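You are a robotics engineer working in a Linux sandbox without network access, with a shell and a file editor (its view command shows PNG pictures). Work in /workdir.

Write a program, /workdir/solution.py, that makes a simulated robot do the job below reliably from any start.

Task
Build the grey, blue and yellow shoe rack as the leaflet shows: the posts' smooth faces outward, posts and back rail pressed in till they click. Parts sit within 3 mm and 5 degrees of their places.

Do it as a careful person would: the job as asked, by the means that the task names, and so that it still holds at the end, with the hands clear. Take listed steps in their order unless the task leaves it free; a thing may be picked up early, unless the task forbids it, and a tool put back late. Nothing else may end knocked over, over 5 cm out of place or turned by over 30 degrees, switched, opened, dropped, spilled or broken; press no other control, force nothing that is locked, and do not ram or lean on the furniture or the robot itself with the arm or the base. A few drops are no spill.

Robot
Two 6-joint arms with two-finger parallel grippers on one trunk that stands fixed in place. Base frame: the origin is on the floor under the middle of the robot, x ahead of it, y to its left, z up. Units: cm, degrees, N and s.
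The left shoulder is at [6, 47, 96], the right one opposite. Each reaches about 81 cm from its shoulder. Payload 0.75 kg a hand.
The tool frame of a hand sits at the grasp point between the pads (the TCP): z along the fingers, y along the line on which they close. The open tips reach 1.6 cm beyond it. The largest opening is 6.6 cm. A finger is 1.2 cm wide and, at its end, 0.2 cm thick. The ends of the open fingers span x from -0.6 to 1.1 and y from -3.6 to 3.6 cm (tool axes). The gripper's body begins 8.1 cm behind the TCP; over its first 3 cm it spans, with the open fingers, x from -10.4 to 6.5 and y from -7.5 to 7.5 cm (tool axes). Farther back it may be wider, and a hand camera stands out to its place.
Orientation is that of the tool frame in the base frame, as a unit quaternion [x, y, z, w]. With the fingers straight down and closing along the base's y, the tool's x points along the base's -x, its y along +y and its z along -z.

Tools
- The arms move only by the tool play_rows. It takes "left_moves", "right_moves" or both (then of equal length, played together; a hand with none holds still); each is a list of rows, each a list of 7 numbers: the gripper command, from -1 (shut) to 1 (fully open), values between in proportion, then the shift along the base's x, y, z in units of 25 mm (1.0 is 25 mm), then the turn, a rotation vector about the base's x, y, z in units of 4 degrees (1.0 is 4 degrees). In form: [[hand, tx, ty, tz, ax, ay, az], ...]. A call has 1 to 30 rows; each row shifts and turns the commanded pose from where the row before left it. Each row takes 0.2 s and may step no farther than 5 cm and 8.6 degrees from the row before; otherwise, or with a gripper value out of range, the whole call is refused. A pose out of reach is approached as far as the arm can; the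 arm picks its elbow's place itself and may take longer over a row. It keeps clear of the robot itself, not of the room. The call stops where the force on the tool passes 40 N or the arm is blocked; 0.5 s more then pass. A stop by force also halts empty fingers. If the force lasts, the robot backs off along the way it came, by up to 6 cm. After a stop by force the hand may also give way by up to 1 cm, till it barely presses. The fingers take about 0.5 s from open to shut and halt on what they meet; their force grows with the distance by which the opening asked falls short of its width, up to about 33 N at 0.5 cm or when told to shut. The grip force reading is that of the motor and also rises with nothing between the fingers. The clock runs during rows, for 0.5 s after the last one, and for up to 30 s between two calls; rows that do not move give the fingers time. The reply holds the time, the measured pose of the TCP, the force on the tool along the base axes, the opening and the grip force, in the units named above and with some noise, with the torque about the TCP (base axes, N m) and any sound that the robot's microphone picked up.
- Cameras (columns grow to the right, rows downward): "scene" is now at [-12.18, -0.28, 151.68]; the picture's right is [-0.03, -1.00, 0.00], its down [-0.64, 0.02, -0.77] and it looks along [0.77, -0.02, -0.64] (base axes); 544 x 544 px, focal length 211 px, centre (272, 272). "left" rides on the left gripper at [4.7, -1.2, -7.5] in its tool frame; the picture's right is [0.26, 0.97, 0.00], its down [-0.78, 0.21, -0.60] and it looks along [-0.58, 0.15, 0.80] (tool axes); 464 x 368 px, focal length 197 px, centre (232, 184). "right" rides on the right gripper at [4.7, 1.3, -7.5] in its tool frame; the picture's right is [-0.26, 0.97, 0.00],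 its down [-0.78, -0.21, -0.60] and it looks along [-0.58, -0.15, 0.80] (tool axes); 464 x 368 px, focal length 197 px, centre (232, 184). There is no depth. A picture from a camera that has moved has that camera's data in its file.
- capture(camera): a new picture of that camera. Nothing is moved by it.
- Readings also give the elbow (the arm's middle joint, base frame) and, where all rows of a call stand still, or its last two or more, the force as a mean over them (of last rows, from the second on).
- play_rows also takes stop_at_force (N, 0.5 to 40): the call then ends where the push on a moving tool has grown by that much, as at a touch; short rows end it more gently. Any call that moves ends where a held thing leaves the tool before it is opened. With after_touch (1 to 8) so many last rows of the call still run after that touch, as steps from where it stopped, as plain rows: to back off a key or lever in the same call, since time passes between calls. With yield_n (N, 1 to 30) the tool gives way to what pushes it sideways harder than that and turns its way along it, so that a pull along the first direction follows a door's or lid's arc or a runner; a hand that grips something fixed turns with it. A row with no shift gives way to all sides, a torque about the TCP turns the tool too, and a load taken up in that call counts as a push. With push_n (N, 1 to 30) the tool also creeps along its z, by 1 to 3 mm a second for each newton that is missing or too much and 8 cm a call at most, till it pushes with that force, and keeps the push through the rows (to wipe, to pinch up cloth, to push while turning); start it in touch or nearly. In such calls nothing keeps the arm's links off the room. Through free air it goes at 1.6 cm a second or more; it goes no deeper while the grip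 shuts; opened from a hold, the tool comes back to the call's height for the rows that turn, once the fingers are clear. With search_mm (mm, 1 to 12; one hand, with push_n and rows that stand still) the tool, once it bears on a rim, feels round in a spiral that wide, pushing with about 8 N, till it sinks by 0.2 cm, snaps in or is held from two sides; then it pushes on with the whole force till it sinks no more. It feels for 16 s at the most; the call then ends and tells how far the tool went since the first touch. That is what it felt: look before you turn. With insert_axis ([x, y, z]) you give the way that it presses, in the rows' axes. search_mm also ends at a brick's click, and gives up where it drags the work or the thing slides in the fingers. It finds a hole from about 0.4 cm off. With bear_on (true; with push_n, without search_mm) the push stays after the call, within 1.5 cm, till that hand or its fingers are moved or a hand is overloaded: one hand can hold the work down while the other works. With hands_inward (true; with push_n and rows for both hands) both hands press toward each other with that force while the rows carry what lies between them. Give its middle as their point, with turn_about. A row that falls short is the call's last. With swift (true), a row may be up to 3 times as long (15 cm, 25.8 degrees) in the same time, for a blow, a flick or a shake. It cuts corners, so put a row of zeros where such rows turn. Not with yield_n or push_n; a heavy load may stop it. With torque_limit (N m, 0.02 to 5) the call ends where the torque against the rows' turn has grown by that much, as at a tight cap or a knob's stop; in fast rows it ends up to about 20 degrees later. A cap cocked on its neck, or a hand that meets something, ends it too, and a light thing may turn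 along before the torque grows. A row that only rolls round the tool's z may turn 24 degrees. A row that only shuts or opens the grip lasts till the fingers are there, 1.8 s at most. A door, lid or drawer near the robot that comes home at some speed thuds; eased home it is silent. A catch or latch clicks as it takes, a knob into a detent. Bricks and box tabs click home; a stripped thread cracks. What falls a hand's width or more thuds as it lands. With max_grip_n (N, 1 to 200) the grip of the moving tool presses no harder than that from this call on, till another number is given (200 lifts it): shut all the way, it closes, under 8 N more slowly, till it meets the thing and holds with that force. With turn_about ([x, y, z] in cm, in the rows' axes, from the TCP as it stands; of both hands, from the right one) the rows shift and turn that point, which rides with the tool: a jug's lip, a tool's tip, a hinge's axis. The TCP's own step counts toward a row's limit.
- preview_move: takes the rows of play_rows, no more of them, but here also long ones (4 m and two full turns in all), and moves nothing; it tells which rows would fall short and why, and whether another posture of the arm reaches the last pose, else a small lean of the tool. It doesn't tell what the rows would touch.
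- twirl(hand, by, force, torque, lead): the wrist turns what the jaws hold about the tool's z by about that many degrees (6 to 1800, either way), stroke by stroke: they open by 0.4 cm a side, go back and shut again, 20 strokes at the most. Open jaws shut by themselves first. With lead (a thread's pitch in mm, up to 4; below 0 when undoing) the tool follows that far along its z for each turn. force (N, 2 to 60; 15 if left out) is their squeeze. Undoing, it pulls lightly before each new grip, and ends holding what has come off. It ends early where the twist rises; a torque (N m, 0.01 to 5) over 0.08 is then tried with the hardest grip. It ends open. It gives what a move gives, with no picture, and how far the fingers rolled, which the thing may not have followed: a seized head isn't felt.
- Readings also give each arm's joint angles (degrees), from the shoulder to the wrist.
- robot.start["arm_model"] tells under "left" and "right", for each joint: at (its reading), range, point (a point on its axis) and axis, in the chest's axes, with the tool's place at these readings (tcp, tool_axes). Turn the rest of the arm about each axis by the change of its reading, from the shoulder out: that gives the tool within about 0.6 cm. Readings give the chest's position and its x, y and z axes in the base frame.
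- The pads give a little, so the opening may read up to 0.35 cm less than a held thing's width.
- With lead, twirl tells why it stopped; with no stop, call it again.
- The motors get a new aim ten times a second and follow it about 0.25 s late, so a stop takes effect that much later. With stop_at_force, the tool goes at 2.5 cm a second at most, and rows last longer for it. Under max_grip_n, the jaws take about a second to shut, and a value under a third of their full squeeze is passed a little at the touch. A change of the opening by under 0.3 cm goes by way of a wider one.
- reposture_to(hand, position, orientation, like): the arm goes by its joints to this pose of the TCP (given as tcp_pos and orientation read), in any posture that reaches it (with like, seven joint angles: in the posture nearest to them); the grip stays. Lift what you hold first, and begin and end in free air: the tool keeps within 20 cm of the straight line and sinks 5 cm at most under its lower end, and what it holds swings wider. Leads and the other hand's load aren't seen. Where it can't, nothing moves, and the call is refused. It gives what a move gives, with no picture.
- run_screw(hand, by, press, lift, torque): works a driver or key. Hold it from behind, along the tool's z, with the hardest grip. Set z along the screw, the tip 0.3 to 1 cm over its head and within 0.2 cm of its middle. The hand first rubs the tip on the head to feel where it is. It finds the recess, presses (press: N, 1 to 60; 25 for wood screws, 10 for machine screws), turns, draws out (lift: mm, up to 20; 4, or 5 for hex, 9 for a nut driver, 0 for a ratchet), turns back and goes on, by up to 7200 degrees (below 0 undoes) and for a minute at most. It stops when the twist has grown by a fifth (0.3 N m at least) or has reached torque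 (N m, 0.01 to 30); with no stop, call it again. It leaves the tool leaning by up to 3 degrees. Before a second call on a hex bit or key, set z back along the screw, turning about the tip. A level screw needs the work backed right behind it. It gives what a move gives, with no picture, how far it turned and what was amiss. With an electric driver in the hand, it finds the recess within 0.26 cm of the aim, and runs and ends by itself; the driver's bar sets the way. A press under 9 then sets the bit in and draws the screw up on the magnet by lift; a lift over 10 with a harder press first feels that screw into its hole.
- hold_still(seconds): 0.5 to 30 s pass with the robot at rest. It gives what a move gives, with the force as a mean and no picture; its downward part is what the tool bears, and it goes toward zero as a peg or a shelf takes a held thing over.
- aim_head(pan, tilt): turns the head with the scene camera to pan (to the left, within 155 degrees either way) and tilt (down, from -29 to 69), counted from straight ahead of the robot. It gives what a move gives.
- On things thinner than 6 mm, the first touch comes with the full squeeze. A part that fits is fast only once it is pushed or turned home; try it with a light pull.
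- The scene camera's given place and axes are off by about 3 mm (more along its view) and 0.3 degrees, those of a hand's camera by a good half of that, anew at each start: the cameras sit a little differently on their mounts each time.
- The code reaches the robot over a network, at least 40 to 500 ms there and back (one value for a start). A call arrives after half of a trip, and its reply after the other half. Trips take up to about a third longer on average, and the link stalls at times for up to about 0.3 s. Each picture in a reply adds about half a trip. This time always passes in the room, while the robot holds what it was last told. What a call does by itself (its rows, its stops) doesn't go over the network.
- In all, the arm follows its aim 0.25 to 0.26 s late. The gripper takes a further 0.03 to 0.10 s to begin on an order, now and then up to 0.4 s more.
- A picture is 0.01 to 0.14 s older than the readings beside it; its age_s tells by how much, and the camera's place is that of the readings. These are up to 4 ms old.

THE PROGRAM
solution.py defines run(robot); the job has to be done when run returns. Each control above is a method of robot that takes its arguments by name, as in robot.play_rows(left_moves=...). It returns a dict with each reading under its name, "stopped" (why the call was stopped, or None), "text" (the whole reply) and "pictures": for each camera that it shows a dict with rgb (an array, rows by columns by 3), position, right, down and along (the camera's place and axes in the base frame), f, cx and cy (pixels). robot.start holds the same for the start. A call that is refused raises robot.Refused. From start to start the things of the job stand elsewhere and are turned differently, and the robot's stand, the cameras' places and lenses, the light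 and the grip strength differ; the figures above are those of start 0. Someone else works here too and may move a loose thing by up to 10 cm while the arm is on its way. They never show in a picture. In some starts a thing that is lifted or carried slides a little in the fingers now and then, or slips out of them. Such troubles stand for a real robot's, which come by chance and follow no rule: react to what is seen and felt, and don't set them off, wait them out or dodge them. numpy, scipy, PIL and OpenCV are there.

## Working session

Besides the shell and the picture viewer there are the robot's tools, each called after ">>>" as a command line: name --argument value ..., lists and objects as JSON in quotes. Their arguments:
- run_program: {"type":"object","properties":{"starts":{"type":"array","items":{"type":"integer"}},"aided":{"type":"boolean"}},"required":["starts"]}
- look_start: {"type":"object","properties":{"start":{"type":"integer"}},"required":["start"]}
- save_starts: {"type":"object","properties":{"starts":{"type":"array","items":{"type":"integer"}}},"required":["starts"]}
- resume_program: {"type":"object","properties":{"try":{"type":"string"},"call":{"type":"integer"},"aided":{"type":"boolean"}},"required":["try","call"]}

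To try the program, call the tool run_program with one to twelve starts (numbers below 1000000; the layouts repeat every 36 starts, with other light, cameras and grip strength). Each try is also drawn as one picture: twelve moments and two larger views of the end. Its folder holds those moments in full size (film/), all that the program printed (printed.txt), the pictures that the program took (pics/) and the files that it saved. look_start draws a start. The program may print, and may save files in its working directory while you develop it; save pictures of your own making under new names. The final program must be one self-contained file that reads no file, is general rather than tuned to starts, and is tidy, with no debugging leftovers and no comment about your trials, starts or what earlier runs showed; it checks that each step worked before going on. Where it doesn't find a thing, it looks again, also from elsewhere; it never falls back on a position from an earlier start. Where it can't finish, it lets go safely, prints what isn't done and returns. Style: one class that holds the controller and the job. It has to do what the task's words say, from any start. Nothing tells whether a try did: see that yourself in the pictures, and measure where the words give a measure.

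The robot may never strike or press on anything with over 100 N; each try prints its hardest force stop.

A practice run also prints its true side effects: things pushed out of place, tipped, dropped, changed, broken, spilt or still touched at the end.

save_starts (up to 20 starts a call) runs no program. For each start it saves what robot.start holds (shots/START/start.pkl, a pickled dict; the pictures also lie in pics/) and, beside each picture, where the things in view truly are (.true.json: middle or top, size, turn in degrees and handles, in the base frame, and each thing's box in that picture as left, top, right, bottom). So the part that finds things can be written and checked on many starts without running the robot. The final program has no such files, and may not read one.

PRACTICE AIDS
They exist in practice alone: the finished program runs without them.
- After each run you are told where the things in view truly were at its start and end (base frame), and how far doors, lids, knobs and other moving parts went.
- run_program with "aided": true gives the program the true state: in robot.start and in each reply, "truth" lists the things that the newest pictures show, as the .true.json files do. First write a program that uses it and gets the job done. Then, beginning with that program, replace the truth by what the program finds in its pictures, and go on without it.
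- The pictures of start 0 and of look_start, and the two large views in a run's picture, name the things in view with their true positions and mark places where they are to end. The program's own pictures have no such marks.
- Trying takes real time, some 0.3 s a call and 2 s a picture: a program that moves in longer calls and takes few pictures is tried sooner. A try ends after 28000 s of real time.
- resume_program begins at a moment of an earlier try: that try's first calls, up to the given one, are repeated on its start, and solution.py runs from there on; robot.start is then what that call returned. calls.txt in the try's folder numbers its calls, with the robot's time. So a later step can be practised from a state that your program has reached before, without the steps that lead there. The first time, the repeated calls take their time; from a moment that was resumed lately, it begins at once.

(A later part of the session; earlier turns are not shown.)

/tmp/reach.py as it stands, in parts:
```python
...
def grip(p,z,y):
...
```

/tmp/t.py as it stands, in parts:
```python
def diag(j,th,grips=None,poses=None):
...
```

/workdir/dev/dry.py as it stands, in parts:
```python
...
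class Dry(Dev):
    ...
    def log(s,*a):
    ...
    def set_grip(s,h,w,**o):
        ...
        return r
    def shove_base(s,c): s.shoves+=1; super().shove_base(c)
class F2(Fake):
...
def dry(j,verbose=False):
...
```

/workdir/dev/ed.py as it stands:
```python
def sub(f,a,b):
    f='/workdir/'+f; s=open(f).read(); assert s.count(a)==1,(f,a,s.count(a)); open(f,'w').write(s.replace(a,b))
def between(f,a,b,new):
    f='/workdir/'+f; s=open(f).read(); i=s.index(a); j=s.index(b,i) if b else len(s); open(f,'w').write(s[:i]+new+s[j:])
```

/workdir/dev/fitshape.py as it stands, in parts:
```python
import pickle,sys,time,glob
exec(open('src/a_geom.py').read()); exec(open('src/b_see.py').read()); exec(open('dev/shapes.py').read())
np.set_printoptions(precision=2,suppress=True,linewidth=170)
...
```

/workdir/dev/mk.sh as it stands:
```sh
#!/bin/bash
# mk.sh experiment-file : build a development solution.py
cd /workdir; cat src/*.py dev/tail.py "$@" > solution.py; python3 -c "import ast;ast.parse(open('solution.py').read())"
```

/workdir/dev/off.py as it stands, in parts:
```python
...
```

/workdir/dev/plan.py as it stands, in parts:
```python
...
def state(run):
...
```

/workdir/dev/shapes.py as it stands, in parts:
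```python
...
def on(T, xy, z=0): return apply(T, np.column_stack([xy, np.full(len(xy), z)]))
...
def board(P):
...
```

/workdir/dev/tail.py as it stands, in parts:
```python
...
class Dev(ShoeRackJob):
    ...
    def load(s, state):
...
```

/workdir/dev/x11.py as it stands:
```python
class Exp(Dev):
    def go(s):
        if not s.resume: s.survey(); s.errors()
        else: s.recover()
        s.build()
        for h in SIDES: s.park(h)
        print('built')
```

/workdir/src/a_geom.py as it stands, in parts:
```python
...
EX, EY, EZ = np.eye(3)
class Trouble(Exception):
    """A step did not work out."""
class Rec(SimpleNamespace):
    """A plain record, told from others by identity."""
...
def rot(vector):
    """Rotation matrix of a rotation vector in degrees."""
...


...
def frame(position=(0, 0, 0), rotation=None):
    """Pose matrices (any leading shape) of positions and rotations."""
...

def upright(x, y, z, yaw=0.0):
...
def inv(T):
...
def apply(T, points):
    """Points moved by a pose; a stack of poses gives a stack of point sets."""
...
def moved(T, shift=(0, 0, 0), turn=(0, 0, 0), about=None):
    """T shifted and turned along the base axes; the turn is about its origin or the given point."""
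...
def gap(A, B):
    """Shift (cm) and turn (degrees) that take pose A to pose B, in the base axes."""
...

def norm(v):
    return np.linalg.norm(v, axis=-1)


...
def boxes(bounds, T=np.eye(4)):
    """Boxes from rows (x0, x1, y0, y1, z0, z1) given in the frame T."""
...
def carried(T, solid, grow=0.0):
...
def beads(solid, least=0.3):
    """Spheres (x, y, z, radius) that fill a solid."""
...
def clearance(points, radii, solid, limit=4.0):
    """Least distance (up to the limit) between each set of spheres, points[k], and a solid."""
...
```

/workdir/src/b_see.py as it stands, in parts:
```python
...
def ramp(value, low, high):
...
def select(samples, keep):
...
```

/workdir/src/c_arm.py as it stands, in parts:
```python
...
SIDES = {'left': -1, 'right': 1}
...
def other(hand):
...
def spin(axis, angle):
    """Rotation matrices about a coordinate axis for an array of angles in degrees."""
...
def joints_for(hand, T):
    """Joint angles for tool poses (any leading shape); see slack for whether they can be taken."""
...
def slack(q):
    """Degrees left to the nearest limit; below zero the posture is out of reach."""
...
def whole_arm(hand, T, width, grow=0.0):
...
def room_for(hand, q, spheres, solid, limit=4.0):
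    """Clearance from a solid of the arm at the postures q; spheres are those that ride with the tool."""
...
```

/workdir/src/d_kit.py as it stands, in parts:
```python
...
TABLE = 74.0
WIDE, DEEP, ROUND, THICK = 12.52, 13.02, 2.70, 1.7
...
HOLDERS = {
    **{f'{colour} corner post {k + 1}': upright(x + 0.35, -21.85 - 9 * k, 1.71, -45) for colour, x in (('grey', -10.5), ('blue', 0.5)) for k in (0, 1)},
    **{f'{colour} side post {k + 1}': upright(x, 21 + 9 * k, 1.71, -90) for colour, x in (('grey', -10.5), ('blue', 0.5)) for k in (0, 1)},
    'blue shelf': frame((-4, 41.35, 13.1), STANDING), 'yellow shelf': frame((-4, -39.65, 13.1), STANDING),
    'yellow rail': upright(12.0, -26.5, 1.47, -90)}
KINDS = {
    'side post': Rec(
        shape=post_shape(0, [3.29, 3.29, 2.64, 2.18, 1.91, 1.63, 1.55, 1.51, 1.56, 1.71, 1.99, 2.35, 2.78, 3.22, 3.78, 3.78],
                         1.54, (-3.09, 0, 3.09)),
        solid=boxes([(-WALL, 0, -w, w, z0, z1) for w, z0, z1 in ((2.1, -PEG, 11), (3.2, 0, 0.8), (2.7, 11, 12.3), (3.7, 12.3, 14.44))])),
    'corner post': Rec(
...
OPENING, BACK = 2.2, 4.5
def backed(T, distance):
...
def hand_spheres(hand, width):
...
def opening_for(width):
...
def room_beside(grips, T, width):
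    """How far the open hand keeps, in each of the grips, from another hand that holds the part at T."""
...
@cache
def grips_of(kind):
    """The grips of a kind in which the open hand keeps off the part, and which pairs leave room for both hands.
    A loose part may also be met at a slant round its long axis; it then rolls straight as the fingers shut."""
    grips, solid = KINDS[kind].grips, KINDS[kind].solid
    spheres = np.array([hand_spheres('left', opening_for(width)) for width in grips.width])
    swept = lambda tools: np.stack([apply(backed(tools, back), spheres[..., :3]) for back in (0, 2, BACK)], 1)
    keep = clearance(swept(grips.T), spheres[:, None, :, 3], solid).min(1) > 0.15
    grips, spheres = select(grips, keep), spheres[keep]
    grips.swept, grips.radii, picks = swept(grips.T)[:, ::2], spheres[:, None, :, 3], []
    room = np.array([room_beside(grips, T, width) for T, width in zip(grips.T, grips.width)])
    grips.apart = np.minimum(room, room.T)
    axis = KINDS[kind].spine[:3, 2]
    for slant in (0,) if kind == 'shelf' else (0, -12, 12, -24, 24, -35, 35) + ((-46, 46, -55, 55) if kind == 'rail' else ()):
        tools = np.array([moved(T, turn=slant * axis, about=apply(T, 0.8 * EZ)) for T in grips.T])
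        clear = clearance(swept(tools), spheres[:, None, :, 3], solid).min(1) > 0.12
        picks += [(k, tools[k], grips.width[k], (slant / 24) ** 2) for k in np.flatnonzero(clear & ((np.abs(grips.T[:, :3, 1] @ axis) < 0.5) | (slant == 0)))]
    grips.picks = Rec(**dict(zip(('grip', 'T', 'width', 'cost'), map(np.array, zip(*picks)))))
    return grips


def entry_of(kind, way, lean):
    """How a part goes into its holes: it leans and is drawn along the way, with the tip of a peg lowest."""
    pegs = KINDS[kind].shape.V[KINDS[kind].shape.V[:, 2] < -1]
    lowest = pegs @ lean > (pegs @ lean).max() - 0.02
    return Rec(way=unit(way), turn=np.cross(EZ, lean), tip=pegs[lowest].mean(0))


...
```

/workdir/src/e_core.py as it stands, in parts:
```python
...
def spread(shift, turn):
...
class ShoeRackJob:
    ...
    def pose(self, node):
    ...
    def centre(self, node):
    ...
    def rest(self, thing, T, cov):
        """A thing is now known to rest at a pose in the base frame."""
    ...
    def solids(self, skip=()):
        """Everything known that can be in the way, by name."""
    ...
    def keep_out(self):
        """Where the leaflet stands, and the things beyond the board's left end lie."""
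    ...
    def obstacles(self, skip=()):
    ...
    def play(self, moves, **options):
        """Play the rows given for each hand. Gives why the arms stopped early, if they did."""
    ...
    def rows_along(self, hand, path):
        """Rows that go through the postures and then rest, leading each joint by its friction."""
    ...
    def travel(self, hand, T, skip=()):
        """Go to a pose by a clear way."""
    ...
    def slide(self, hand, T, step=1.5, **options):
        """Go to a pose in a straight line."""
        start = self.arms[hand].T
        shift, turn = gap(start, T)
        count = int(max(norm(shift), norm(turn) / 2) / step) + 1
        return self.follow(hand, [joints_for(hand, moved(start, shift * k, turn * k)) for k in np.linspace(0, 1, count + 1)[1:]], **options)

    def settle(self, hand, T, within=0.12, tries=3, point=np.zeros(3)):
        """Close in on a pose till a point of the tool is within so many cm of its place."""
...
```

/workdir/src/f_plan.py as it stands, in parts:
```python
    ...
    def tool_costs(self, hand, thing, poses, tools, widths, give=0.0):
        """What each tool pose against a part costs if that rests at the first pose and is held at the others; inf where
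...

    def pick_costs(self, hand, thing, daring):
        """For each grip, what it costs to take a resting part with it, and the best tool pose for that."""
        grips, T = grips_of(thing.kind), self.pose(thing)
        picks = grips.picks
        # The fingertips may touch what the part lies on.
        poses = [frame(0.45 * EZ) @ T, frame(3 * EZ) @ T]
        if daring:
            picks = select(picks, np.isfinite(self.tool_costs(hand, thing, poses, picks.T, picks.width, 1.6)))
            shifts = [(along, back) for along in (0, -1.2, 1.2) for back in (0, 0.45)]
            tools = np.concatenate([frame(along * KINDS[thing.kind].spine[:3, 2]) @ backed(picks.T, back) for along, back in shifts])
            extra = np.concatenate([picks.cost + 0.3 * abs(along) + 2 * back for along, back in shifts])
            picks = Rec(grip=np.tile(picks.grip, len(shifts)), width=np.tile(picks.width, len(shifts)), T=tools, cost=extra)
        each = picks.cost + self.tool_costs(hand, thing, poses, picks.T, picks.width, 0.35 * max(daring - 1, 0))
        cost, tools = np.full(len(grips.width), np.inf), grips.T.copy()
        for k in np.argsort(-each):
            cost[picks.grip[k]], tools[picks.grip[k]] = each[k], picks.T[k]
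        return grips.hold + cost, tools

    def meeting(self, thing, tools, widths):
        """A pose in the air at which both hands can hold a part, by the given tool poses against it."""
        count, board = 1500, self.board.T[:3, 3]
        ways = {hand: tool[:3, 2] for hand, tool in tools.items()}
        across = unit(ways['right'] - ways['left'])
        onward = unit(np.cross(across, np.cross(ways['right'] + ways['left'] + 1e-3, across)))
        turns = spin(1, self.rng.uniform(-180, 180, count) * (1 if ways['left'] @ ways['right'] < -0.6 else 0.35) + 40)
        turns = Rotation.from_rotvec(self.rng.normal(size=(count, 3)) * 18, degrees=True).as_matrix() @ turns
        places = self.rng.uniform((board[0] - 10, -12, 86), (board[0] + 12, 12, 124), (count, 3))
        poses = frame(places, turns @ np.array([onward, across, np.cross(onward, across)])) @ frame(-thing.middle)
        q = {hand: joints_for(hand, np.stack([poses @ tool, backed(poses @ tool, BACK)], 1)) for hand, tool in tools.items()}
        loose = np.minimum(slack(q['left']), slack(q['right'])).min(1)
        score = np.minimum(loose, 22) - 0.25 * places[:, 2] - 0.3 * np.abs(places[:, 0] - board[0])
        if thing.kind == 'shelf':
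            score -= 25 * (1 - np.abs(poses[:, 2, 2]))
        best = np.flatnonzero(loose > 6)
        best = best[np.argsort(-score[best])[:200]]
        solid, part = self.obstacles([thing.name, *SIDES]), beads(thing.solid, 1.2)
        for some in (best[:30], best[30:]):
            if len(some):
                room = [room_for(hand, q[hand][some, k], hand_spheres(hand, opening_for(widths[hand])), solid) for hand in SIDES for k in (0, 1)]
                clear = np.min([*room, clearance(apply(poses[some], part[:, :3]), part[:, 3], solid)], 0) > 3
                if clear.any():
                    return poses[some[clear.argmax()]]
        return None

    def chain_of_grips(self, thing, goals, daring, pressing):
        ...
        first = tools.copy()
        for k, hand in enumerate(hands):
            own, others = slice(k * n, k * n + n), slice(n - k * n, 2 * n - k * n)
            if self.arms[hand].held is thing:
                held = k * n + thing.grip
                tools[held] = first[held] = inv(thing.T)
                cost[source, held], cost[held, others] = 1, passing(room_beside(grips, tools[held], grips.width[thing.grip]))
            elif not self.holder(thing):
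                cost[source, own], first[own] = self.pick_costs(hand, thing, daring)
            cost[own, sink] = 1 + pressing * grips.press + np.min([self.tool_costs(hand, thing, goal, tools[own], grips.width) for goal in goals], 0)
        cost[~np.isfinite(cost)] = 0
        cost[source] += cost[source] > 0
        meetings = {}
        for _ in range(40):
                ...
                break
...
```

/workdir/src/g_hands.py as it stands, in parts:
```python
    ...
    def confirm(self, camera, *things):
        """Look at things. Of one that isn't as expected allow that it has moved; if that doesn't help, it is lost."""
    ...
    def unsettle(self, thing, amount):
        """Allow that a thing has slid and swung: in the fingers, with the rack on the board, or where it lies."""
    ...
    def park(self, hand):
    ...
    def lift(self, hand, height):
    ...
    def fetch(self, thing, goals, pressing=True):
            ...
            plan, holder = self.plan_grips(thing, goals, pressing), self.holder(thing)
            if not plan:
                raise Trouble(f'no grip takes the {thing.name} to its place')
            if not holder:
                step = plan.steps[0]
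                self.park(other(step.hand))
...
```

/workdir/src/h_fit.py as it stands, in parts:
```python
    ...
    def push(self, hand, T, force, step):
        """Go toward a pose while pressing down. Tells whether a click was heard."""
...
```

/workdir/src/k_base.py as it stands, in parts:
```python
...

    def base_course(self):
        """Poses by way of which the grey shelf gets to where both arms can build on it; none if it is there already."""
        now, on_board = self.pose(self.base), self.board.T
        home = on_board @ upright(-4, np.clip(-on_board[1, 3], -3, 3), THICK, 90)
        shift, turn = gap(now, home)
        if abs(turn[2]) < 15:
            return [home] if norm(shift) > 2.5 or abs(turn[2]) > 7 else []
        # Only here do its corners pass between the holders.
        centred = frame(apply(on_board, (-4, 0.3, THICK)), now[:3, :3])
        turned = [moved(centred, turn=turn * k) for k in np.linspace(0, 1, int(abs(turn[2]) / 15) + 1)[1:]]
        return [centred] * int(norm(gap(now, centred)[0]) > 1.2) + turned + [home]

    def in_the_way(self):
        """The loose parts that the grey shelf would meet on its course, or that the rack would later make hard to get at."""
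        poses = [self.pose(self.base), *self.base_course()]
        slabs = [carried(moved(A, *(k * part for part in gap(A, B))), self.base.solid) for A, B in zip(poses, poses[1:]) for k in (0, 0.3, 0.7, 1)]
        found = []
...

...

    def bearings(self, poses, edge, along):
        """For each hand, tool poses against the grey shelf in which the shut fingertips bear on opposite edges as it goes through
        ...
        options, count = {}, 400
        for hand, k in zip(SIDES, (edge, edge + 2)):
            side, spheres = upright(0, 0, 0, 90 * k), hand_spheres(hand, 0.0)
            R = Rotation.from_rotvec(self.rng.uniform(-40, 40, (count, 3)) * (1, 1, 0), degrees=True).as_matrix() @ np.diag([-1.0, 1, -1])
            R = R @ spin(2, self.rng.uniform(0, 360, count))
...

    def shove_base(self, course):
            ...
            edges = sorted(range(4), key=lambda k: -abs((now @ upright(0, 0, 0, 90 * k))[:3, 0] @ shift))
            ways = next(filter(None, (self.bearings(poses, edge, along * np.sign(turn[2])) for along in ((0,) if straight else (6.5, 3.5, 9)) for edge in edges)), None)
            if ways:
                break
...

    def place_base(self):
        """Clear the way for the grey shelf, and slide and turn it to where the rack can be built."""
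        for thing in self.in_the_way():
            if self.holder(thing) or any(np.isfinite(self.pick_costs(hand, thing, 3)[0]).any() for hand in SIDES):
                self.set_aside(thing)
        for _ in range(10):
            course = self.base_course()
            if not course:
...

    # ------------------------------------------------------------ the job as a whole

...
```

```bash
cd /workdir; cat > /tmp/e.py <<'E'
exec(open('/workdir/dev/ed.py').read())
sub('src/k_base.py',"def bearings(self, poses, edge, along):","def bearings(self, poses, edge, offsets):")
sub('src/k_base.py',"for hand, k in zip(SIDES, (edge, edge + 2)):","for hand, k, along in zip(SIDES, (edge, edge + 2), offsets):")
sub('src/k_base.py',"""            ways = next(filter(None, (self.bearings(poses, edge, along * np.sign(turn[2])) for along in ((0,) if straight else (6.5, 3.5, 9)) for edge in edges)), None)
""","""            # The fingers face each other to carry the shelf, and are set off toward its corners to turn it.
            offsets = [(a, -a) for a in (0, 4.5, -4.5, 9, -9)] if straight else np.sign(turn[2]) * np.array([(6.5, 6.5), (3.5, 3.5), (9, 9), (0, 9), (9, 0)])
            ways = next(filter(None, (self.bearings(poses, edge, pair) for pair in offsets for edge in edges)), None)
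""")
sub('src/k_base.py',"uniform(-40, 40, (count, 3))","uniform(-45, 45, (count, 3))")
E
python3 /tmp/e.py; dev/mk.sh dev/x11.py; timeout 550 python3 dev/dry.py "
rng=np.random.default_rng(0)
for k in range(40):
    b=rng.uniform((44,-12),(57,11)).round(); yaw=rng.choice([0,90,180,-90])+rng.normal()*7; off=rng.uniform((-7,-2.5),(8,4.5)).round()
    j=holders(*b); j.base.T=upright(*off,1.7,yaw); d=dry(j); t0=time.time(); r=''
    try: d.place_base()
    except Trouble as e: r='FAIL %s'%(d.base.T[:2,3].round(),)
    print(b,off,round(yaw),d.shoves,r,end=' | ')
"
```

```text
[52. -6.] [5. 4.] 91 1 FAIL [5. 4.] | [52.  5.] [7. 3.] -5 1 FAIL [7. 3.] | [44.  8.] [-4.  4.] 171 3  | [51. -5.] [-7. -2.] 7 3  | [53.  3.] [8. 4.] 91 1 FAIL [8. 4.] | [53.  3.] [-1. -2.] 173 4  | [53.  0.] [6. 4.] 85 1 FAIL [6. 4.] | [49.  1.] [ 2. -0.] 101 1  | [49.  8.] [-6.  3.] 104 1  | [54. -6.] [-6. -0.] 0 4  | [46. -2.] [-6.  0.] -98 4  | [ 47. -10.] [-3.  2.] -93 5  | [47. 10.] [2. 4.] -15 4  | [50. 10.] [8. 4.] 103 1 FAIL [8. 4.] | [50.  5.] [5. 0.] 91 2  | [54.  4.] [-5.  3.] 94 1  | [56. 10.] [8. 4.] -79 1 FAIL [8. 4.] | [46. 10.] [5. 1.] 1 4  | [47.  6.] [1. 1.] -1 4  | [ 56. -11.] [ 2. -2.] -86 4 FAIL [-4.  0.] | [ 53. -12.] [ 7. -2.] 1 1 FAIL [ 7. -2.] | [ 55. -10.] [-1.  4.] -84 9  | [51. -6.] [-4. -2.] 89 1  | [48.  1.] [5. 1.] -4 3  | [48. -3.] [7. 0.] 90 2  | [51.  2.] [-5.  0.] -81 3  | [ 56. -11.] [ 5. -2.] 177 7  | [ 49. -10.] [-3.  2.] -92 6  | [56. -9.] [-1.  1.] 2 5  | [50. 10.] [-2. -1.] -92 6  | [55.  8.] [ 8. -0.] -10 5  | [46.  8.] [3. 4.] 186 4  | [56.  5.] [-5.  2.] 166 4  | [53. -8.] [7. 1.] -91 7  | [52. -8.] [-6.  4.] -93 7  | [ 51. -12.] [8. 2.] 178 1 FAIL [8. 2.] | [48. -8.] [2. 2.] 85 1  | [ 57. -10.] [-1. -2.] 177 5 FAIL [-4.  0.] | [ 53. -10.] [0. 4.] 106 3  |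 [54.  9.] [-6. -2.] 90 0  | 81.0 s
```

```bash
cd /workdir; cat > /tmp/e.py <<'E'
exec(open('/workdir/dev/ed.py').read())
between('src/k_base.py',"    def base_course(","    def in_the_way(",'''    def base_course(self):
        """Poses by way of which the grey shelf gets to where both arms can build on it; none if it is there already."""
        now, on_board = self.pose(self.base), self.board.T
        home = on_board @ upright(-4, np.clip(-on_board[1, 3], -3, 3), THICK, 90)
        turn, course = gap(now, home)[1], [now]
        if norm(turn) > 7:
            # Only midway between the holders do its corners pass them.
            pivot = apply(on_board, (-4 - np.clip(on_board[0, 3] - 49, 0, 4), 0.3, THICK)) if norm(turn) > 18 else home[:3, 3]
            centred = frame(pivot, now[:3, :3])
            course += [centred] * int(np.any(np.abs(pivot - now[:3, 3]) > (2.5, 1.3, 1)))
            course += [moved(centred, turn=turn * k) for k in np.linspace(0, 1, int(norm(turn) / 15) + 2)[1:]]
        return course[1:] + [home] * int(norm(gap(course[-1], home)[0]) > 2)

''')
between('src/k_base.py',"    def bearings(","    def place_base(",'''    def fingertips(self, hand, count=400):
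        """Random ways to hold the shut hand, tips down, with the lowest point at the origin; and the hand's spheres in each."""
        R = Rotation.from_rotvec(self.rng.uniform(-45, 45, (count, 3)) * (1, 1, 0), degrees=True).as_matrix() @ np.diag([-1.0, 1, -1])
        R, spheres = R @ spin(2, self.rng.uniform(0, 360, count)), hand_spheres(hand, 0.0)
        points, radii = apply(frame(rotation=R), spheres[:, :3]), spheres[:, 3]
        lowest = (points[..., 2] - radii).argmin(1)
        tips = points[np.arange(count), lowest] - np.outer(radii[lowest], EZ)
        points = points - tips[:, None]
        keep = (points[..., 2] - radii)[:, spheres[:, 2] < -3].min(1) > 1.8
        return frame(-tips, R)[keep], points[keep], radii

    def drag(self, thing, point, shift):
        """Press the shut fingertips on a point on top of a resting thing, and draw it along."""
        T, choices = self.pose(thing), []
        way = [frame(step) @ T for step in (3 * EZ, 0.4 * EZ, shift + 0.4 * EZ, shift + 3 * EZ)]
        for hand in SIDES:
            tools = frame(point) @ self.fingertips(hand)[0]
            cost = self.tool_costs(hand, thing, way, inv(T) @ tools, np.full(len(tools), -OPENING)) + 3 * (1 + tools[:, 2, 2])
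            choices.append((cost.min(), hand, inv(T) @ tools[cost.argmin()]))
        cost, hand, tool = min(choices, key=lambda choice: choice[0])
        if not np.isfinite(cost):
            raise Trouble(f'the {thing.name} is out of reach')
        self.log('drag', hand, thing.name, shift, (T @ tool)[:3, 2])
        self.park(other(hand))
        self.set_grip(hand, 0)
        self.travel(hand, frame(3 * EZ) @ T @ tool)
        self.confirm(hand, thing)
        self.slide(hand, frame(0.3 * EZ) @ self.pose(thing) @ tool, 0.7, stop_at_force=12)
        self.push(hand, self.arms[hand].T, 4, 1)
        start = self.arms[hand].T
        self.push(hand, moved(start, shift), 4, 0.6)
        self.rest(thing, moved(self.pose(thing), gap(start, self.arms[hand].T)[0] * (0.85, 0.85, 0)), spread(0.03, 0.03))
        self.lift(hand, 6)
        self.unsettle(thing, 3)
        self.confirm(hand, thing)
        self.log('dragged', *gap(T, self.pose(thing)))

    def bearings(self, poses, edge, offsets):
        """For each hand, tool poses by which the shut fingertips come to bear on opposite edges of the grey shelf, go with it
        through the poses and leave it; None if the arms can't."""
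        options = {}
        for hand, k, along in zip(SIDES, (edge, edge + 2), offsets):
            side, (tools, points, radii) = upright(0, 0, 0, 90 * k), self.fingertips(hand)
            above = np.maximum(points[..., 2] + 0.55 - THICK, 0)
            out = np.where(above < radii, np.sqrt(np.abs(radii ** 2 - above ** 2)) - points[..., 0], -np.inf).max(1)
            tools = side @ frame(np.outer((DEEP if k % 2 else WIDE) + out - 0.45, EX) + (0, along, 0.55 - THICK)) @ tools
            beside = lambda pose, rise: pose @ frame(1.5 * side[:3, 0] + rise * EZ)
            way = [beside(poses[0], 4), beside(poses[0], 0), *poses, beside(poses[-1], 0), beside(poses[-1], 4)]
            cost = self.tool_costs(hand, self.base, way, tools, np.full(len(tools), -OPENING)) + 3 * (1 + tools[:, 2, 2])
            options[hand] = [np.array(way) @ tools[i] for i in np.argsort(cost)[:8] if np.isfinite(cost[i])]
            if not options[hand]:
                return None
        for i, k in sorted(np.ndindex(len(options['left']), len(options['right'])), key=sum):
            left, right = options['left'][i], options['right'][k]
            if all(room_for('left', joints_for('left', A[None]), hand_spheres('left', 0.0), whole_arm('right', B, 0.0))[0] > 2 for A, B in zip(left, right)):
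                return {'left': left, 'right': right}
        return None

    def turn_base(self, ends):
        """Turn the grey shelf between the fingertips of both hands, to the first of the poses that they can get it to."""
        now = self.pose(self.base)
        for end in ends:
            shift, turn = gap(now, end)
            poses = [moved(now, shift * min(3 * k, 1), turn * k) for k in np.linspace(0, 1, 7)]
            offsets = np.sign(turn[2]) * np.array([(6.5, 6.5), (3.5, 3.5), (9, 9), (0, 9), (9, 0)])
            ways = next(filter(None, (self.bearings(poses, edge, pair) for pair in offsets for edge in range(4))), None)
            if ways:
                break
        else:
            raise Trouble('the grey shelf cannot be taken between the hands')
        self.log('shove', shift, turn[2], {hand: (way[2][:3, 3], way[2][:3, 2]) for hand, way in ways.items()})
        self.park('right')
        for hand, way in ways.items():
            self.set_grip(hand, 0)
            self.travel(hand, way[0])
        for hand in ways:
            self.confirm(hand, self.base)
        if norm(gap(now, self.pose(self.base))[0]) > 1.5:
            return
        ways = {hand: self.pose(self.base) @ inv(now) @ way for hand, way in ways.items()}
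        for hand, way in ways.items():
            self.settle(hand, way[0], tries=1)
            self.slide(hand, way[1], 1, stop_at_force=12)
            self.settle(hand, way[1], 0.2, 1)
        counts, rows = [3] + [int(norm(turn) / 18) + 1] * 6 + [2, 3], {}
        for hand, way in ways.items():
            path = [between(A, B, (k + 1) / count) for A, B, count in zip(way[1:], way[2:], counts) for k in range(count)]
            rows[hand] = self.rows_along(hand, joints_for(hand, np.array(path)))
        longest = max(map(len, rows.values()))
        stopped = self.play({hand: some + some[-1:] * (longest - len(some)) for hand, some in rows.items()})
        self.rest(self.base, between(now, end, 0.5 if stopped else 1), spread((1.2, 1.2, 0.03), (0.03, 0.03, 15 if stopped else 6)))
        self.confirm('scene', self.base)
        self.unsettle(self.base, 1)
        self.confirm('left', self.base)
        self.log('shoved', *gap(end, self.pose(self.base)), stopped)

''')
between('src/k_base.py',"        for _ in range(10):\n            course","    # ------------------------------------------------------------ the job as",'''        for _ in range(14):
            now, course = self.pose(self.base), self.base_course()
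            if not course:
                self.base.fitted = True
                return
            shift, turn = gap(now, course[0])
            if norm(turn) < 1 or len(course) == 1 and norm(shift) > 2:
                self.drag(self.base, now[:3, 3], shift * (1, 1, 0))
            else:
                self.turn_base([pose for pose in course[4::-1] if norm(gap(course[0], pose)[0]) < 0.1])
        raise Trouble('the grey shelf does not get to its place')

''')
sub('src/k_base.py',"carried(moved(A, *(k * part for part in gap(A, B))), self.base.solid)","carried(between(A, B, k), self.base.solid)")
sub('src/a_geom.py','''def norm(v):''','''def between(A, B, share):
    shift, turn = gap(A, B)
    return moved(A, share * shift, share * turn)


def norm(v):''')
sub('src/e_core.py',"[joints_for(hand, moved(start, shift * k, turn * k)) for k in np.linspace(0, 1, count + 1)[1:]]","[joints_for(hand, between(start, T, (k + 1) / count)) for k in range(count)]")
sub('dev/dry.py',"    def shove_base(s,c): s.shoves+=1; super().shove_base(c)","    def turn_base(s,c): s.shoves+=1; super().turn_base(c)\n    def drag(s,*c): s.shoves+=10; super().drag(*c)")
E
sed -i 's/def between(f,a,b,new)/def between(f,a,b,new)/' dev/ed.py; python3 /tmp/e.py; dev/mk.sh dev/x11.py; timeout 550 python3 dev/dry.py "
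rng=np.random.default_rng(0)
for k in range(40):
    b=rng.uniform((44,-12),(57,11)).round(); yaw=rng.choice([0,90,180,-90])+rng.normal()*7; off=rng.uniform((-7,-2.5),(8,4.5)).round()
    j=holders(*b); j.base.T=upright(*off,1.7,yaw); d=dry(j); t0=time.time(); r=''
    try: d.place_base()
    except Trouble as e: r='FAIL %s %s'%(d.base.T[:2,3].round(),e)
    print(*((b,off,round(yaw),r) if r else ()),d.shoves,end=' | ')
"; cat > /tmp/t2.py <<'E'
only=1
exec(open('/tmp/t.py').read())
g=grips_of('rail'); print(len(KINDS['rail'].grips.width),len(g.width)); print([(T[:3,3].round(1).tolist(),T[:3,2].round(1).tolist()) for T in g.T[::2] if T[0,3]>11])
for n,nm in ((11,'yellow rail'),(32,'yellow rail'),(21,'yellow rail'),(26,'grey corner post 1'),(26,'grey corner post 2')):
    j=state('026_start%d'%n); th=j.things[nm]; print(n,j.centre(th).round(1),j.pose(th)[:3,:3].T.round(1).tolist(),diag(j,th))
E
python3 dev/plan.py "exec(open('/tmp/t2.py').read())"
```

```text
10 | 22 | 22 | 22 | 10 | [53.  3.] [-1. -2.] 173 FAIL [-4. -2.] the grey shelf cannot be taken between the hands 22 | 10 | 11 | 11 | 12 | 3 | 23 | 22 | 21 | 10 | 10 | 24 | 22 | 22 | 24 | 23 | [ 55. -10.] [-1.  4.] -84 FAIL [-4.  3.] the grey shelf cannot be taken between the hands 24 | 10 | 12 | 10 | 13 | 22 | 24 | 22 | 25 | 22 | 22 | [56.  5.] [-5.  2.] 166 FAIL [-4. -3.] the grey shelf cannot be taken between the hands 22 | 23 | 23 | 22 | 10 | [ 57. -10.] [-1. -2.] 177 FAIL [-5.  3.] the grey shelf cannot be taken between the hands 23 | 11 | 10 | 52.6 s
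222 156
[([12.1, -2.8, 3.3], [0.0, 0.0, -1.0]), ([12.1, -3.1, 3.2], [0.0, 0.3, -0.9]), ([12.1, -3.4, 3.0], [0.0, 0.6, -0.8]), ([12.1, -3.4, 2.6], [0.0, 0.9, -0.5]), ([12.1, -3.2, 2.2], [0.0, 1.0, -0.0]), ([12.1, -3.4, 1.8], [0.0, 0.9, 0.5]), ([12.1, -3.4, 1.5], [0.0, 0.6, 0.8]), ([12.1, -3.1, 1.2], [0.0, 0.3, 0.9]), ([12.1, -2.8, 1.1], [0.0, 0.0, 1.0])]
11 [ 72.6 -21.1  75.9] [[-0.2, -1.0, -0.0], [-0.2, 0.0, -1.0], [1.0, -0.2, -0.2]] l: slack -31 q[ 34.  92.  11.  89. 142.  -6.] | r: 8 reach, room -2.41 table w4.5 way [ 0.7  0.5 -0.6]
32 [ 75.5 -34.9  76.2] [[-0.3, -1.0, 0.0], [-0.1, 0.0, -1.0], [0.9, -0.3, -0.2]] l: slack -31 q[ 39.  90.  11.  89. 144.  -5.] | r: 14 reach, room -1.82 table w4.5 way [ 0.6 -0.2 -0.8]
21 [ 76.3 -18.9  77. ] [[-0.3, 0.9, 0.0], [-0.9, -0.3, -0.0], [-0.0, -0.0, 1.0]] l: slack -31 q[ 44.  79.  11.  13.  63. 149.] | r: slack -1 q[ 16.  68.  54. 162.  11. -74.]
26 [ 73.4 -36.1  75.2] [[0.0, 0.0, -1.0], [1.0, 0.1, 0.0], [0.1, -1.0, 0.0]] l: slack -31 q[  58.   88.   11.  -76.  145. -162.] | r: 67 reach, room -1.84 table w3.6 way [ 0.6  0.1 -0.8]
26 [ 44.1 -21.1  75.8] [[0.0, -0.1, -1.0], [-0.2, 1.0, -0.1], [1.0, 0.2, -0.0]] l: slack -9 q[ 65.  77.  37. -59.   7. 141.] | r: 505 reach, room -0.27 board w0.8 way [-0.   0.1 -1. ]
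3.6 s
```

```bash
cd /workdir; cat > /tmp/e.py <<'E'
exec(open('/workdir/dev/ed.py').read())
sub('src/k_base.py',"""        if norm(turn) > 7:
""","""        if norm(turn) > 11:
""")
sub('src/k_base.py',"0.3, THICK)) if norm(turn) > 18 else home[:3, 3]","0.3, THICK))")
between('src/d_kit.py',"@cache\ndef grips_of","def entry_of",'''def hand_points(tools, widths):
    """Spheres of the open hand on its way to each of the tool poses: their places and radii."""
    spheres = np.array([hand_spheres('left', opening_for(width)) for width in widths])
    return np.stack([apply(backed(tools, back), spheres[..., :3]) for back in (0, 2, BACK)], 1), spheres[:, None, :, 3]


@cache
def grips_of(kind):
    """The grips of a kind in which the open hand keeps off the part, and which pairs leave room for both hands."""
    grips = KINDS[kind].grips
    grips = select(grips, clearance(*hand_points(grips.T, grips.width), KINDS[kind].solid).min(1) > 0.15)
    swept, grips.radii = hand_points(grips.T, grips.width)
    grips.swept = swept[:, ::2]
    room = np.array([room_beside(grips, T, width) for T, width in zip(grips.T, grips.width)])
    grips.apart = np.minimum(room, room.T)
    return grips


@cache
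def picks_of(kind, daring):
    """Tool poses for taking a resting part. It may be met at a slant round its long axis, since it rolls straight as the
    fingers shut; daring ones are also swung and shifted along the pads."""
    grips, axis, rng, picks = grips_of(kind), KINDS[kind].spine[:3, 2], np.random.default_rng(0), []
    most = {'shelf': 0, 'rail': 58}.get(kind, 36)
    for slant in np.linspace(-most, most, 41 if daring else 2 * round(most / 12) + 1):
        slants = slant * (np.abs(grips.T[:, :3, 1] @ axis) < 0.5)
        along, swing, twist, back = daring * rng.uniform((-1.2, -14, -9, 0), (1.2, 14, 9, 0.45), (len(slants), 4)).T
        along *= np.abs(grips.T[:, :3, 1] @ axis) < 0.3
        tools = np.array([moved(T @ moved(np.eye(4), -b * EZ, (0, s, t), 0.8 * EZ), a * axis, angle * axis, apply(T, 0.8 * EZ))
                          for T, angle, a, s, t, b in zip(grips.T, slants, along, swing, twist, back)])
        clear = (clearance(*hand_points(tools, grips.width), KINDS[kind].solid).min(1) > 0.12) & (daring | (slants == slant))
        cost = (slants / 24) ** 2 + 0.3 * np.abs(along) + 2 * back + (twist / 9) ** 2
        picks += [(k, tools[k], grips.width[k], cost[k]) for k in np.flatnonzero(clear)]
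    return Rec(**dict(zip(('grip', 'T', 'width', 'cost'), map(np.array, zip(*picks)))))


''')
between('src/f_plan.py',"    def pick_costs(","    def meeting(",'''    def pick_costs(self, hand, thing, daring, T):
        """For each grip, what it costs to take a part that rests at T with it, and the best tool pose for that."""
        grips, picks = grips_of(thing.kind), picks_of(thing.kind, daring > 0)
        # The fingertips may touch what the part lies on.
        poses = [frame(0.45 * EZ) @ T, frame(3 * EZ) @ T]
        each = picks.cost + self.tool_costs(hand, thing, poses, picks.T, picks.width, 0.35 * max(daring - 1, 0))
        cost, tools = np.full(len(grips.width), np.inf), grips.T.copy()
        for k in np.argsort(-each):
            cost[picks.grip[k]], tools[picks.grip[k]] = each[k], picks.T[k]
        return grips.hold + cost, tools

    def can_pick(self, thing, daring, T):
        return any(np.isfinite(self.pick_costs(hand, thing, daring, T)[0]).any() for hand in SIDES)

''')
sub('src/f_plan.py',"self.pick_costs(hand, thing, daring)\n","self.pick_costs(hand, thing, daring, self.pose(thing))\n")
sub('src/k_base.py',"any(np.isfinite(self.pick_costs(hand, thing, 3)[0]).any() for hand in SIDES)","self.can_pick(thing, 3, self.pose(thing))")
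E
python3 /tmp/e.py; dev/mk.sh dev/x11.py; cat > /tmp/t.py <<'E'
def diag(j,th,grips=None,poses=None):
    P=grips or picks_of(th.kind,True); out=[]; sol=j.solids([th.name,*SIDES]); sol['table']=boxes([(25,120,-110,110,0,TABLE)]); sol['keep']=j.keep_out()
    for h in SIDES:
        T=(poses[0] if poses else frame(.45*EZ)@j.pose(th))@P.T; q=joints_for(h,T); sl=np.minimum(slack(q),slack(joints_for(h,backed(T,BACK)))); ok=np.flatnonzero(sl>1)
        if not len(ok): k=sl.argmax(); out.append('%s: slack %.0f q%s'%(h[0],sl.max(),q[k].round())); continue
        R=np.zeros((len(ok),len(sol)))
        for w in np.unique(P.width[ok]):
            m=P.width[ok]==w; sp=hand_spheres(h,opening_for(w)); sp=sp+np.outer(0.25*ramp(-sp[:,2],-1,1)+0.55*ramp(-sp[:,2],2,8),(0,0,0,1))
            for i,so in enumerate(sol.values()): R[m,i]=room_for(h,q[ok[m]],sp,so,1.5)
        k=R.min(1).argmax(); out.append('%s: %d reach, room %.2f %s w%.1f way %s'%(h[0],len(ok),R[k].min(),list(sol)[R[k].argmin()],P.width[ok[k]],T[ok[k],:3,2].round(1)))
    return ' | '.join(out)
if 'only' not in dir():
  for k in ('rail','corner post','side post','shelf'): t0=time.time(); print(k,len(picks_of(k,False).T),len(picks_of(k,True).T),round(time.time()-t0,1))
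  for n in (0,5,11,19,21,22,25,26,29,32):
    j=state('026_start%d'%n); o=[]; t0=time.time()
    for th in j.things.values():
        if th.name in HOLDERS and norm(th.T[:3,3]-HOLDERS[th.name][:3,3])>.5:
            for d in range(4):
                c=[j.pick_costs(h,th,d,j.pose(th))[0] for h in SIDES]; m=min(x.min() for x in c)
                if m<99: break
            o.append('%s d%d %.1f(%d)'%(th.name[0]+th.name[-1],d,m,sum(np.isfinite(x).sum() for x in c)))
            if m>99: print('   ',n,th.name,j.centre(th).round(),diag(j,th))
    print(n,*o,'%.0f s'%(time.time()-t0))
E
timeout 500 python3 dev/plan.py "exec(open('/tmp/t.py').read())"
```

```text
rail 768 4008 1.4
corner post 1463 8882 2.3
side post 778 4594 1.0
shelf 168 6832 0.7
0 g1 d1 3.0(8) b1 d0 2.3(3) yl d0 0.2(85) 0 s
5 b2 d0 1.6(6) yl d0 2.0(2) 0 s
    11 yellow rail [ 73. -21.  76.] l: slack -31 q[ 44.  91.  11. 104. 146.  93.] | r: 226 reach, room -1.42 yellow shelf w4.5 way [ 0.6  0.4 -0.7]
11 g1 d0 1.9(13) g2 d0 2.1(5) yl d3 inf(0) 0 s
19 g2 d0 2.9(2) b2 d2 3.1(1) yl d0 2.6(9) 1 s
21 g2 d0 2.3(5) b1 d0 1.3(8) yl d1 7.9(4) 0 s
22 g2 d0 1.6(4) b1 d0 1.3(32) b2 d0 2.3(1) yl d0 1.8(3) 0 s
25 g1 d0 1.1(10) g2 d0 1.4(26) b1 d0 1.8(7) b2 d0 1.5(19) 0 s
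    26 grey corner post 1 [ 73. -36.  75.] l: slack -31 q[ 43.  91.  11.  95. 146. 178.] | r: 598 reach, room -0.92 yellow rail w0.8 way [ 0.5 -0.2 -0.9]
26 g1 d3 inf(0) g2 d0 4.4(2) b1 d0 1.3(18) b2 d0 2.9(3) 0 s
    29 blue corner post 2 [ 38. -37.  77.] l: slack -31 q[  78.   86.   11.  -65.  122. -151.] | r: 4315 reach, room -0.54 grey corner post 2 w0.8 way [ 0.3 -0.7 -0.6]
29 g2 d0 2.0(2) b2 d3 inf(0) 2 s
    32 yellow rail [ 75. -35.  76.] l: slack -31 q[ 49.  89.  11. 104. 149.  94.] | r: 250 reach, room -1.48 table w4.5 way [ 0.7 -0.  -0.7]
32 g2 d0 1.6(11) b2 d0 1.6(27) yl d3 inf(0) 0 s
10.3 s
```

```bash
cd /workdir; cat > /tmp/t2.py <<'E'
only=1
exec(open('/tmp/t.py').read())
for n,nm in ((11,'yellow rail'),(32,'yellow rail')):
    j=state('026_start%d'%n); th=j.things[nm]; P=picks_of('rail',True); P=select(P,(np.abs(P.T[:,0,3])>11))
    T=frame(.45*EZ)@j.pose(th)@P.T; q=joints_for('right',T); sl=slack(q); sb=slack(joints_for('right',backed(T,BACK))); su=slack(joints_for('right',frame(2.5*EZ)@T))
    print(n,len(T),j.board.T[:2,3])
    for k in np.argsort(-sl)[:5]: print(T[k,:3,3].round(1),T[k,:3,2].round(2),q[k].round(),sl[k].round(),sb[k].round(),su[k].round())
E
python3 dev/plan.py "exec(open('/tmp/t2.py').read())"; python3 - <<'E'
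import pickle
s=pickle.load(open('/workdir/shots/0/start.pkl','rb')); print([(j['range']) for j in s['arm_model']['right']['joints']] if 'joints' in s['arm_model']['right'] else s['arm_model']['right'])
E
```

```text
11 1316 [51.21 10.42]
[ 70.4 -33.1  78.1] [ 0.67 -0.11 -0.74] [  17.   55.   67.  -44.   26. -126.] 13.0 14.0 16.0
[ 70.4 -33.1  78.1] [ 0.67 -0.11 -0.74] [ 17.  55.  67. -44.  26.  59.] 13.0 14.0 16.0
[ 70.1 -33.   77.8] [ 0.84 -0.14 -0.53] [  20.   55.   77. -104.   25.  -54.] 13.0 16.0 13.0
[ 70.1 -33.   77.8] [ 0.84 -0.14 -0.52] [  20.   55.   77. -106.   26.  127.] 13.0 17.0 13.0
[ 70.2 -33.1  77.9] [ 0.7  -0.14 -0.7 ] [  18.   55.   69.  -56.   25. -114.] 13.0 13.0 14.0
32 1316 [53.38 -4.15]
[ 71.4 -46.4  78.1] [ 0.84 -0.27 -0.47] [   7.   54.   81. -122.   26.  -40.] 14.0 18.0 13.0
[ 71.3 -46.4  78.2] [ 0.85 -0.28 -0.45] [   7.   54.   82. -126.   28.  144.] 14.0 20.0 15.0
[ 71.8 -46.5  78.6] [ 0.59 -0.19 -0.79] [  5.  54.  64. -29.  29.  45.] 14.0 16.0 16.0
[ 71.9 -46.5  78.4] [ 0.61 -0.2  -0.77] [  5.  54.  65. -34.  27.  40.] 14.0 14.0 16.0
[ 71.4 -46.4  78.1] [ 0.84 -0.27 -0.48] [   7.   54.   81. -121.   26.  -42.] 14.0 17.0 12.0
0.9 s
{'at': [60.97, 19.43, 0.0, 65.37, 0.09, 96.41, 60.58], 'range': [[-175.0, 175.0], [-104.0, 70.0], [0.0, 0.0], [2.0, 178.0], [-175.0, 175.0], [-105.0, 126.0], [-175.0, 175.0]], 'point': [[6.0, -47.0, -4.81], [6.0, -47.0, 0.0], [6.0, -47.0, 0.0], [13.57, -33.36, 26.31], [23.23, -15.95, 28.12], [28.07, -7.24, 29.03], [27.95, -7.43, 18.55]], 'axis': [[0.0, 0.0, 1.0], [-0.8744, 0.4853, 0.0], [0.0, 0.0, 0.0], [-0.8744, 0.4853, 0.0], [0.4833, 0.8708, 0.0906], [-0.8744, 0.4852, 0.0016], [-0.0117, -0.0177, -0.9998]], 'slides': [False, False, False, False, False, False, False], 'tcp': [27.84, -7.59, 9.06], 'tool_axes': [[-0.9999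, -0.0061, 0.011], [-0.0063, 0.9998, -0.0176], [-0.0109, -0.0177, -0.9998]]}
```

```bash
cd /workdir; cat > /tmp/t2.py <<'E'
only=1
exec(open('/tmp/t.py').read())
for n,nm in ((11,'yellow rail'),(32,'yellow rail')):
    j=state('026_start%d'%n); th=j.things[nm]; P=picks_of('rail',True); P=select(P,(np.abs(P.T[:,0,3])>11))
    print(diag(j,th,P)); print(P.T[:3].round(1), P.width[:3]); break
E
python3 dev/plan.py "exec(open('/tmp/t2.py').read())"
```

```text
l: slack -31 q[ 44.  91.  11. 104. 146.  93.] | r: 204 reach, room -1.92 yellow shelf w0.8 way [ 0.5 -0.1 -0.9]
[[[-0.  -1.  -0.  12.1]
  [-1.   0.  -0.1 -2.7]
  [ 0.1 -0.  -1.   3.6]
  [ 0.   0.   0.   1. ]]

 [[ 0.   1.  -0.  12.1]
  [ 1.  -0.   0.3 -3.1]
  [ 0.3 -0.  -1.   3.4]
  [ 0.   0.   0.   1. ]]

 [[-0.1 -1.   0.  12.1]
  [-0.9  0.1  0.5 -3.2]
  [-0.5  0.1 -0.9  3.2]
  [ 0.   0.   0.   1. ]]] [0.8 0.8 0.8]
1.1 s
```

```bash
cd /workdir; cat > /tmp/e.py <<'E'
exec(open('/workdir/dev/ed.py').read())
sub('src/k_base.py','''    def bearings(''','''    def coax(self, thing):
        """Drag a part that can't be gripped where it lies toward where it can."""
        T, spheres = self.pose(thing), beads(thing.solid, 0.38)
        points, solid = apply(T, spheres[:, :3]), self.obstacles([thing.name, *SIDES])
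        room = lambda shift: clearance((points + shift + 0.4 * EZ)[None], spheres[:, 3], solid)[0]
        shifts = [length * rot((0, 0, angle)) @ EX for length in (4, 8, 12) for angle in range(0, 360, 30)]
        shifts = [shift for shift in shifts if all(room(k * shift) > min(room(0), 0.2) - 0.15 for k in (0.2, 0.4, 0.7, 1))]
        costs = [min(self.pick_costs(hand, thing, 1, frame(shift) @ T)[0].min() for hand in SIDES) + norm(shift) / 6 for shift in shifts]
        if not np.isfinite(min(costs, default=np.inf)):
            raise Trouble(f'the {thing.name} lies where no hand can take it')
        away = norm((points - apply(T, KINDS[thing.kind].spine[:3, 3]))[:, :2])
        self.drag(thing, points[np.argmax(points[:, 2] - 3 * away)] + 0.38 * EZ, shifts[np.argmin(costs)])

    def bearings(''')
sub('src/g_hands.py','''            if not plan:
                raise Trouble(f'no grip takes the {thing.name} to its place')
            if not holder:
''','''            if not plan and (holder or self.can_pick(thing, 3, self.pose(thing))):
                raise Trouble(f'no grip takes the {thing.name} to its place')
            if not plan:
                self.coax(thing)
            elif not holder:
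''')
E
python3 /tmp/e.py; dev/mk.sh dev/x11.py; timeout 560 python3 dev/dry.py "
for n in (0,5,11,21,22,25,26,29,32):
    d=dry(state('026_start%d'%n),n==26); t0=time.time(); r=''
    try: d.build()
    except Trouble as e: r='FAIL %s'%e
    print(n,r,'shoves',d.shoves,'takes',d.takes,'calls',d.n(),'%.0f s'%(time.time()-t0),flush=True)
" 2>&1 | grep -v -E "width|landed|spiral|released|MARK" | cut -c1-200
```

```text
   [85] TROUBLE the grey corner post 1 does not come to sit right in the hand
   [101] TROUBLE the grey corner post 1 has slipped out of the fingers
   [147] TROUBLE the grey corner post 1 is not to be found
   [217] TROUBLE the grey corner post 1 is not to be found
   [287] TROUBLE the grey corner post 1 is not to be found
   [358] TROUBLE the grey corner post 1 is not to be found
   [402] TROUBLE the grey corner post 1 is not to be found
   [448] TROUBLE the grey corner post 1 is not to be found
   [493] TROUBLE the grey corner post 1 is not to be found
   [539] TROUBLE the grey corner post 1 is not to be found
0 FAIL the grey corner post 1 is not to be found shoves 10 takes 9 calls 539 203 s
   [203] TROUBLE no way for the left arm
   [203] TROUBLE no way for the left arm
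   [203] TROUBLE no way for the left arm
   [297] TROUBLE no way for the right arm
   [380] TROUBLE no way for the left arm
   [380] TROUBLE no way for the left arm
   [380] TROUBLE no way for the left arm
   [380] TROUBLE no way for the left arm
   [380] TROUBLE no way for the left arm
   [380] TROUBLE no way for the left arm
   [380] TROUBLE no way for the left arm
   [380] TROUBLE no way for the left arm
   [380] TROUBLE no way for the left arm
   [380] TROUBLE no way for the left arm
5 FAIL no way for the left arm shoves 23 takes 18 calls 380 127 s
   [9] TROUBLE no way for the right arm
   [10] TROUBLE the grey shelf is out of reach
   [21] TROUBLE the grey corner post 1 has slipped out of the fingers
   [91] TROUBLE the grey corner post 1 is not to be found
   [148] TROUBLE the grey corner post 1 is not to be found
   [214] TROUBLE the grey corner post 1 is not to be found
   [272] TROUBLE the grey corner post 1 is not to be found
   [316] TROUBLE the grey corner post 1 is not to be found
   [382] TROUBLE the grey corner post 1 is not to be found
   [429] TROUBLE the grey corner post 1 is not to be found
11 FAIL the grey corner post 1 is not to be found shoves 21 takes 1 calls 429 145 s
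   [86] TROUBLE the blue corner post 1 does not come to sit right in the hand
   [96] TROUBLE the blue corner post 1 has slipped out of the fingers
   [161] TROUBLE the blue corner post 1 is not to be found
   [220] TROUBLE the blue corner post 1 is not to be found
   [271] TROUBLE the blue corner post 1 is not to be found
   [323] TROUBLE the blue corner post 1 is not to be found
   [373] TROUBLE the blue corner post 1 is not to be found
   [420] TROUBLE the blue corner post 1 is not to be found
   [472] TROUBLE the blue corner post 1 is not to be found
```

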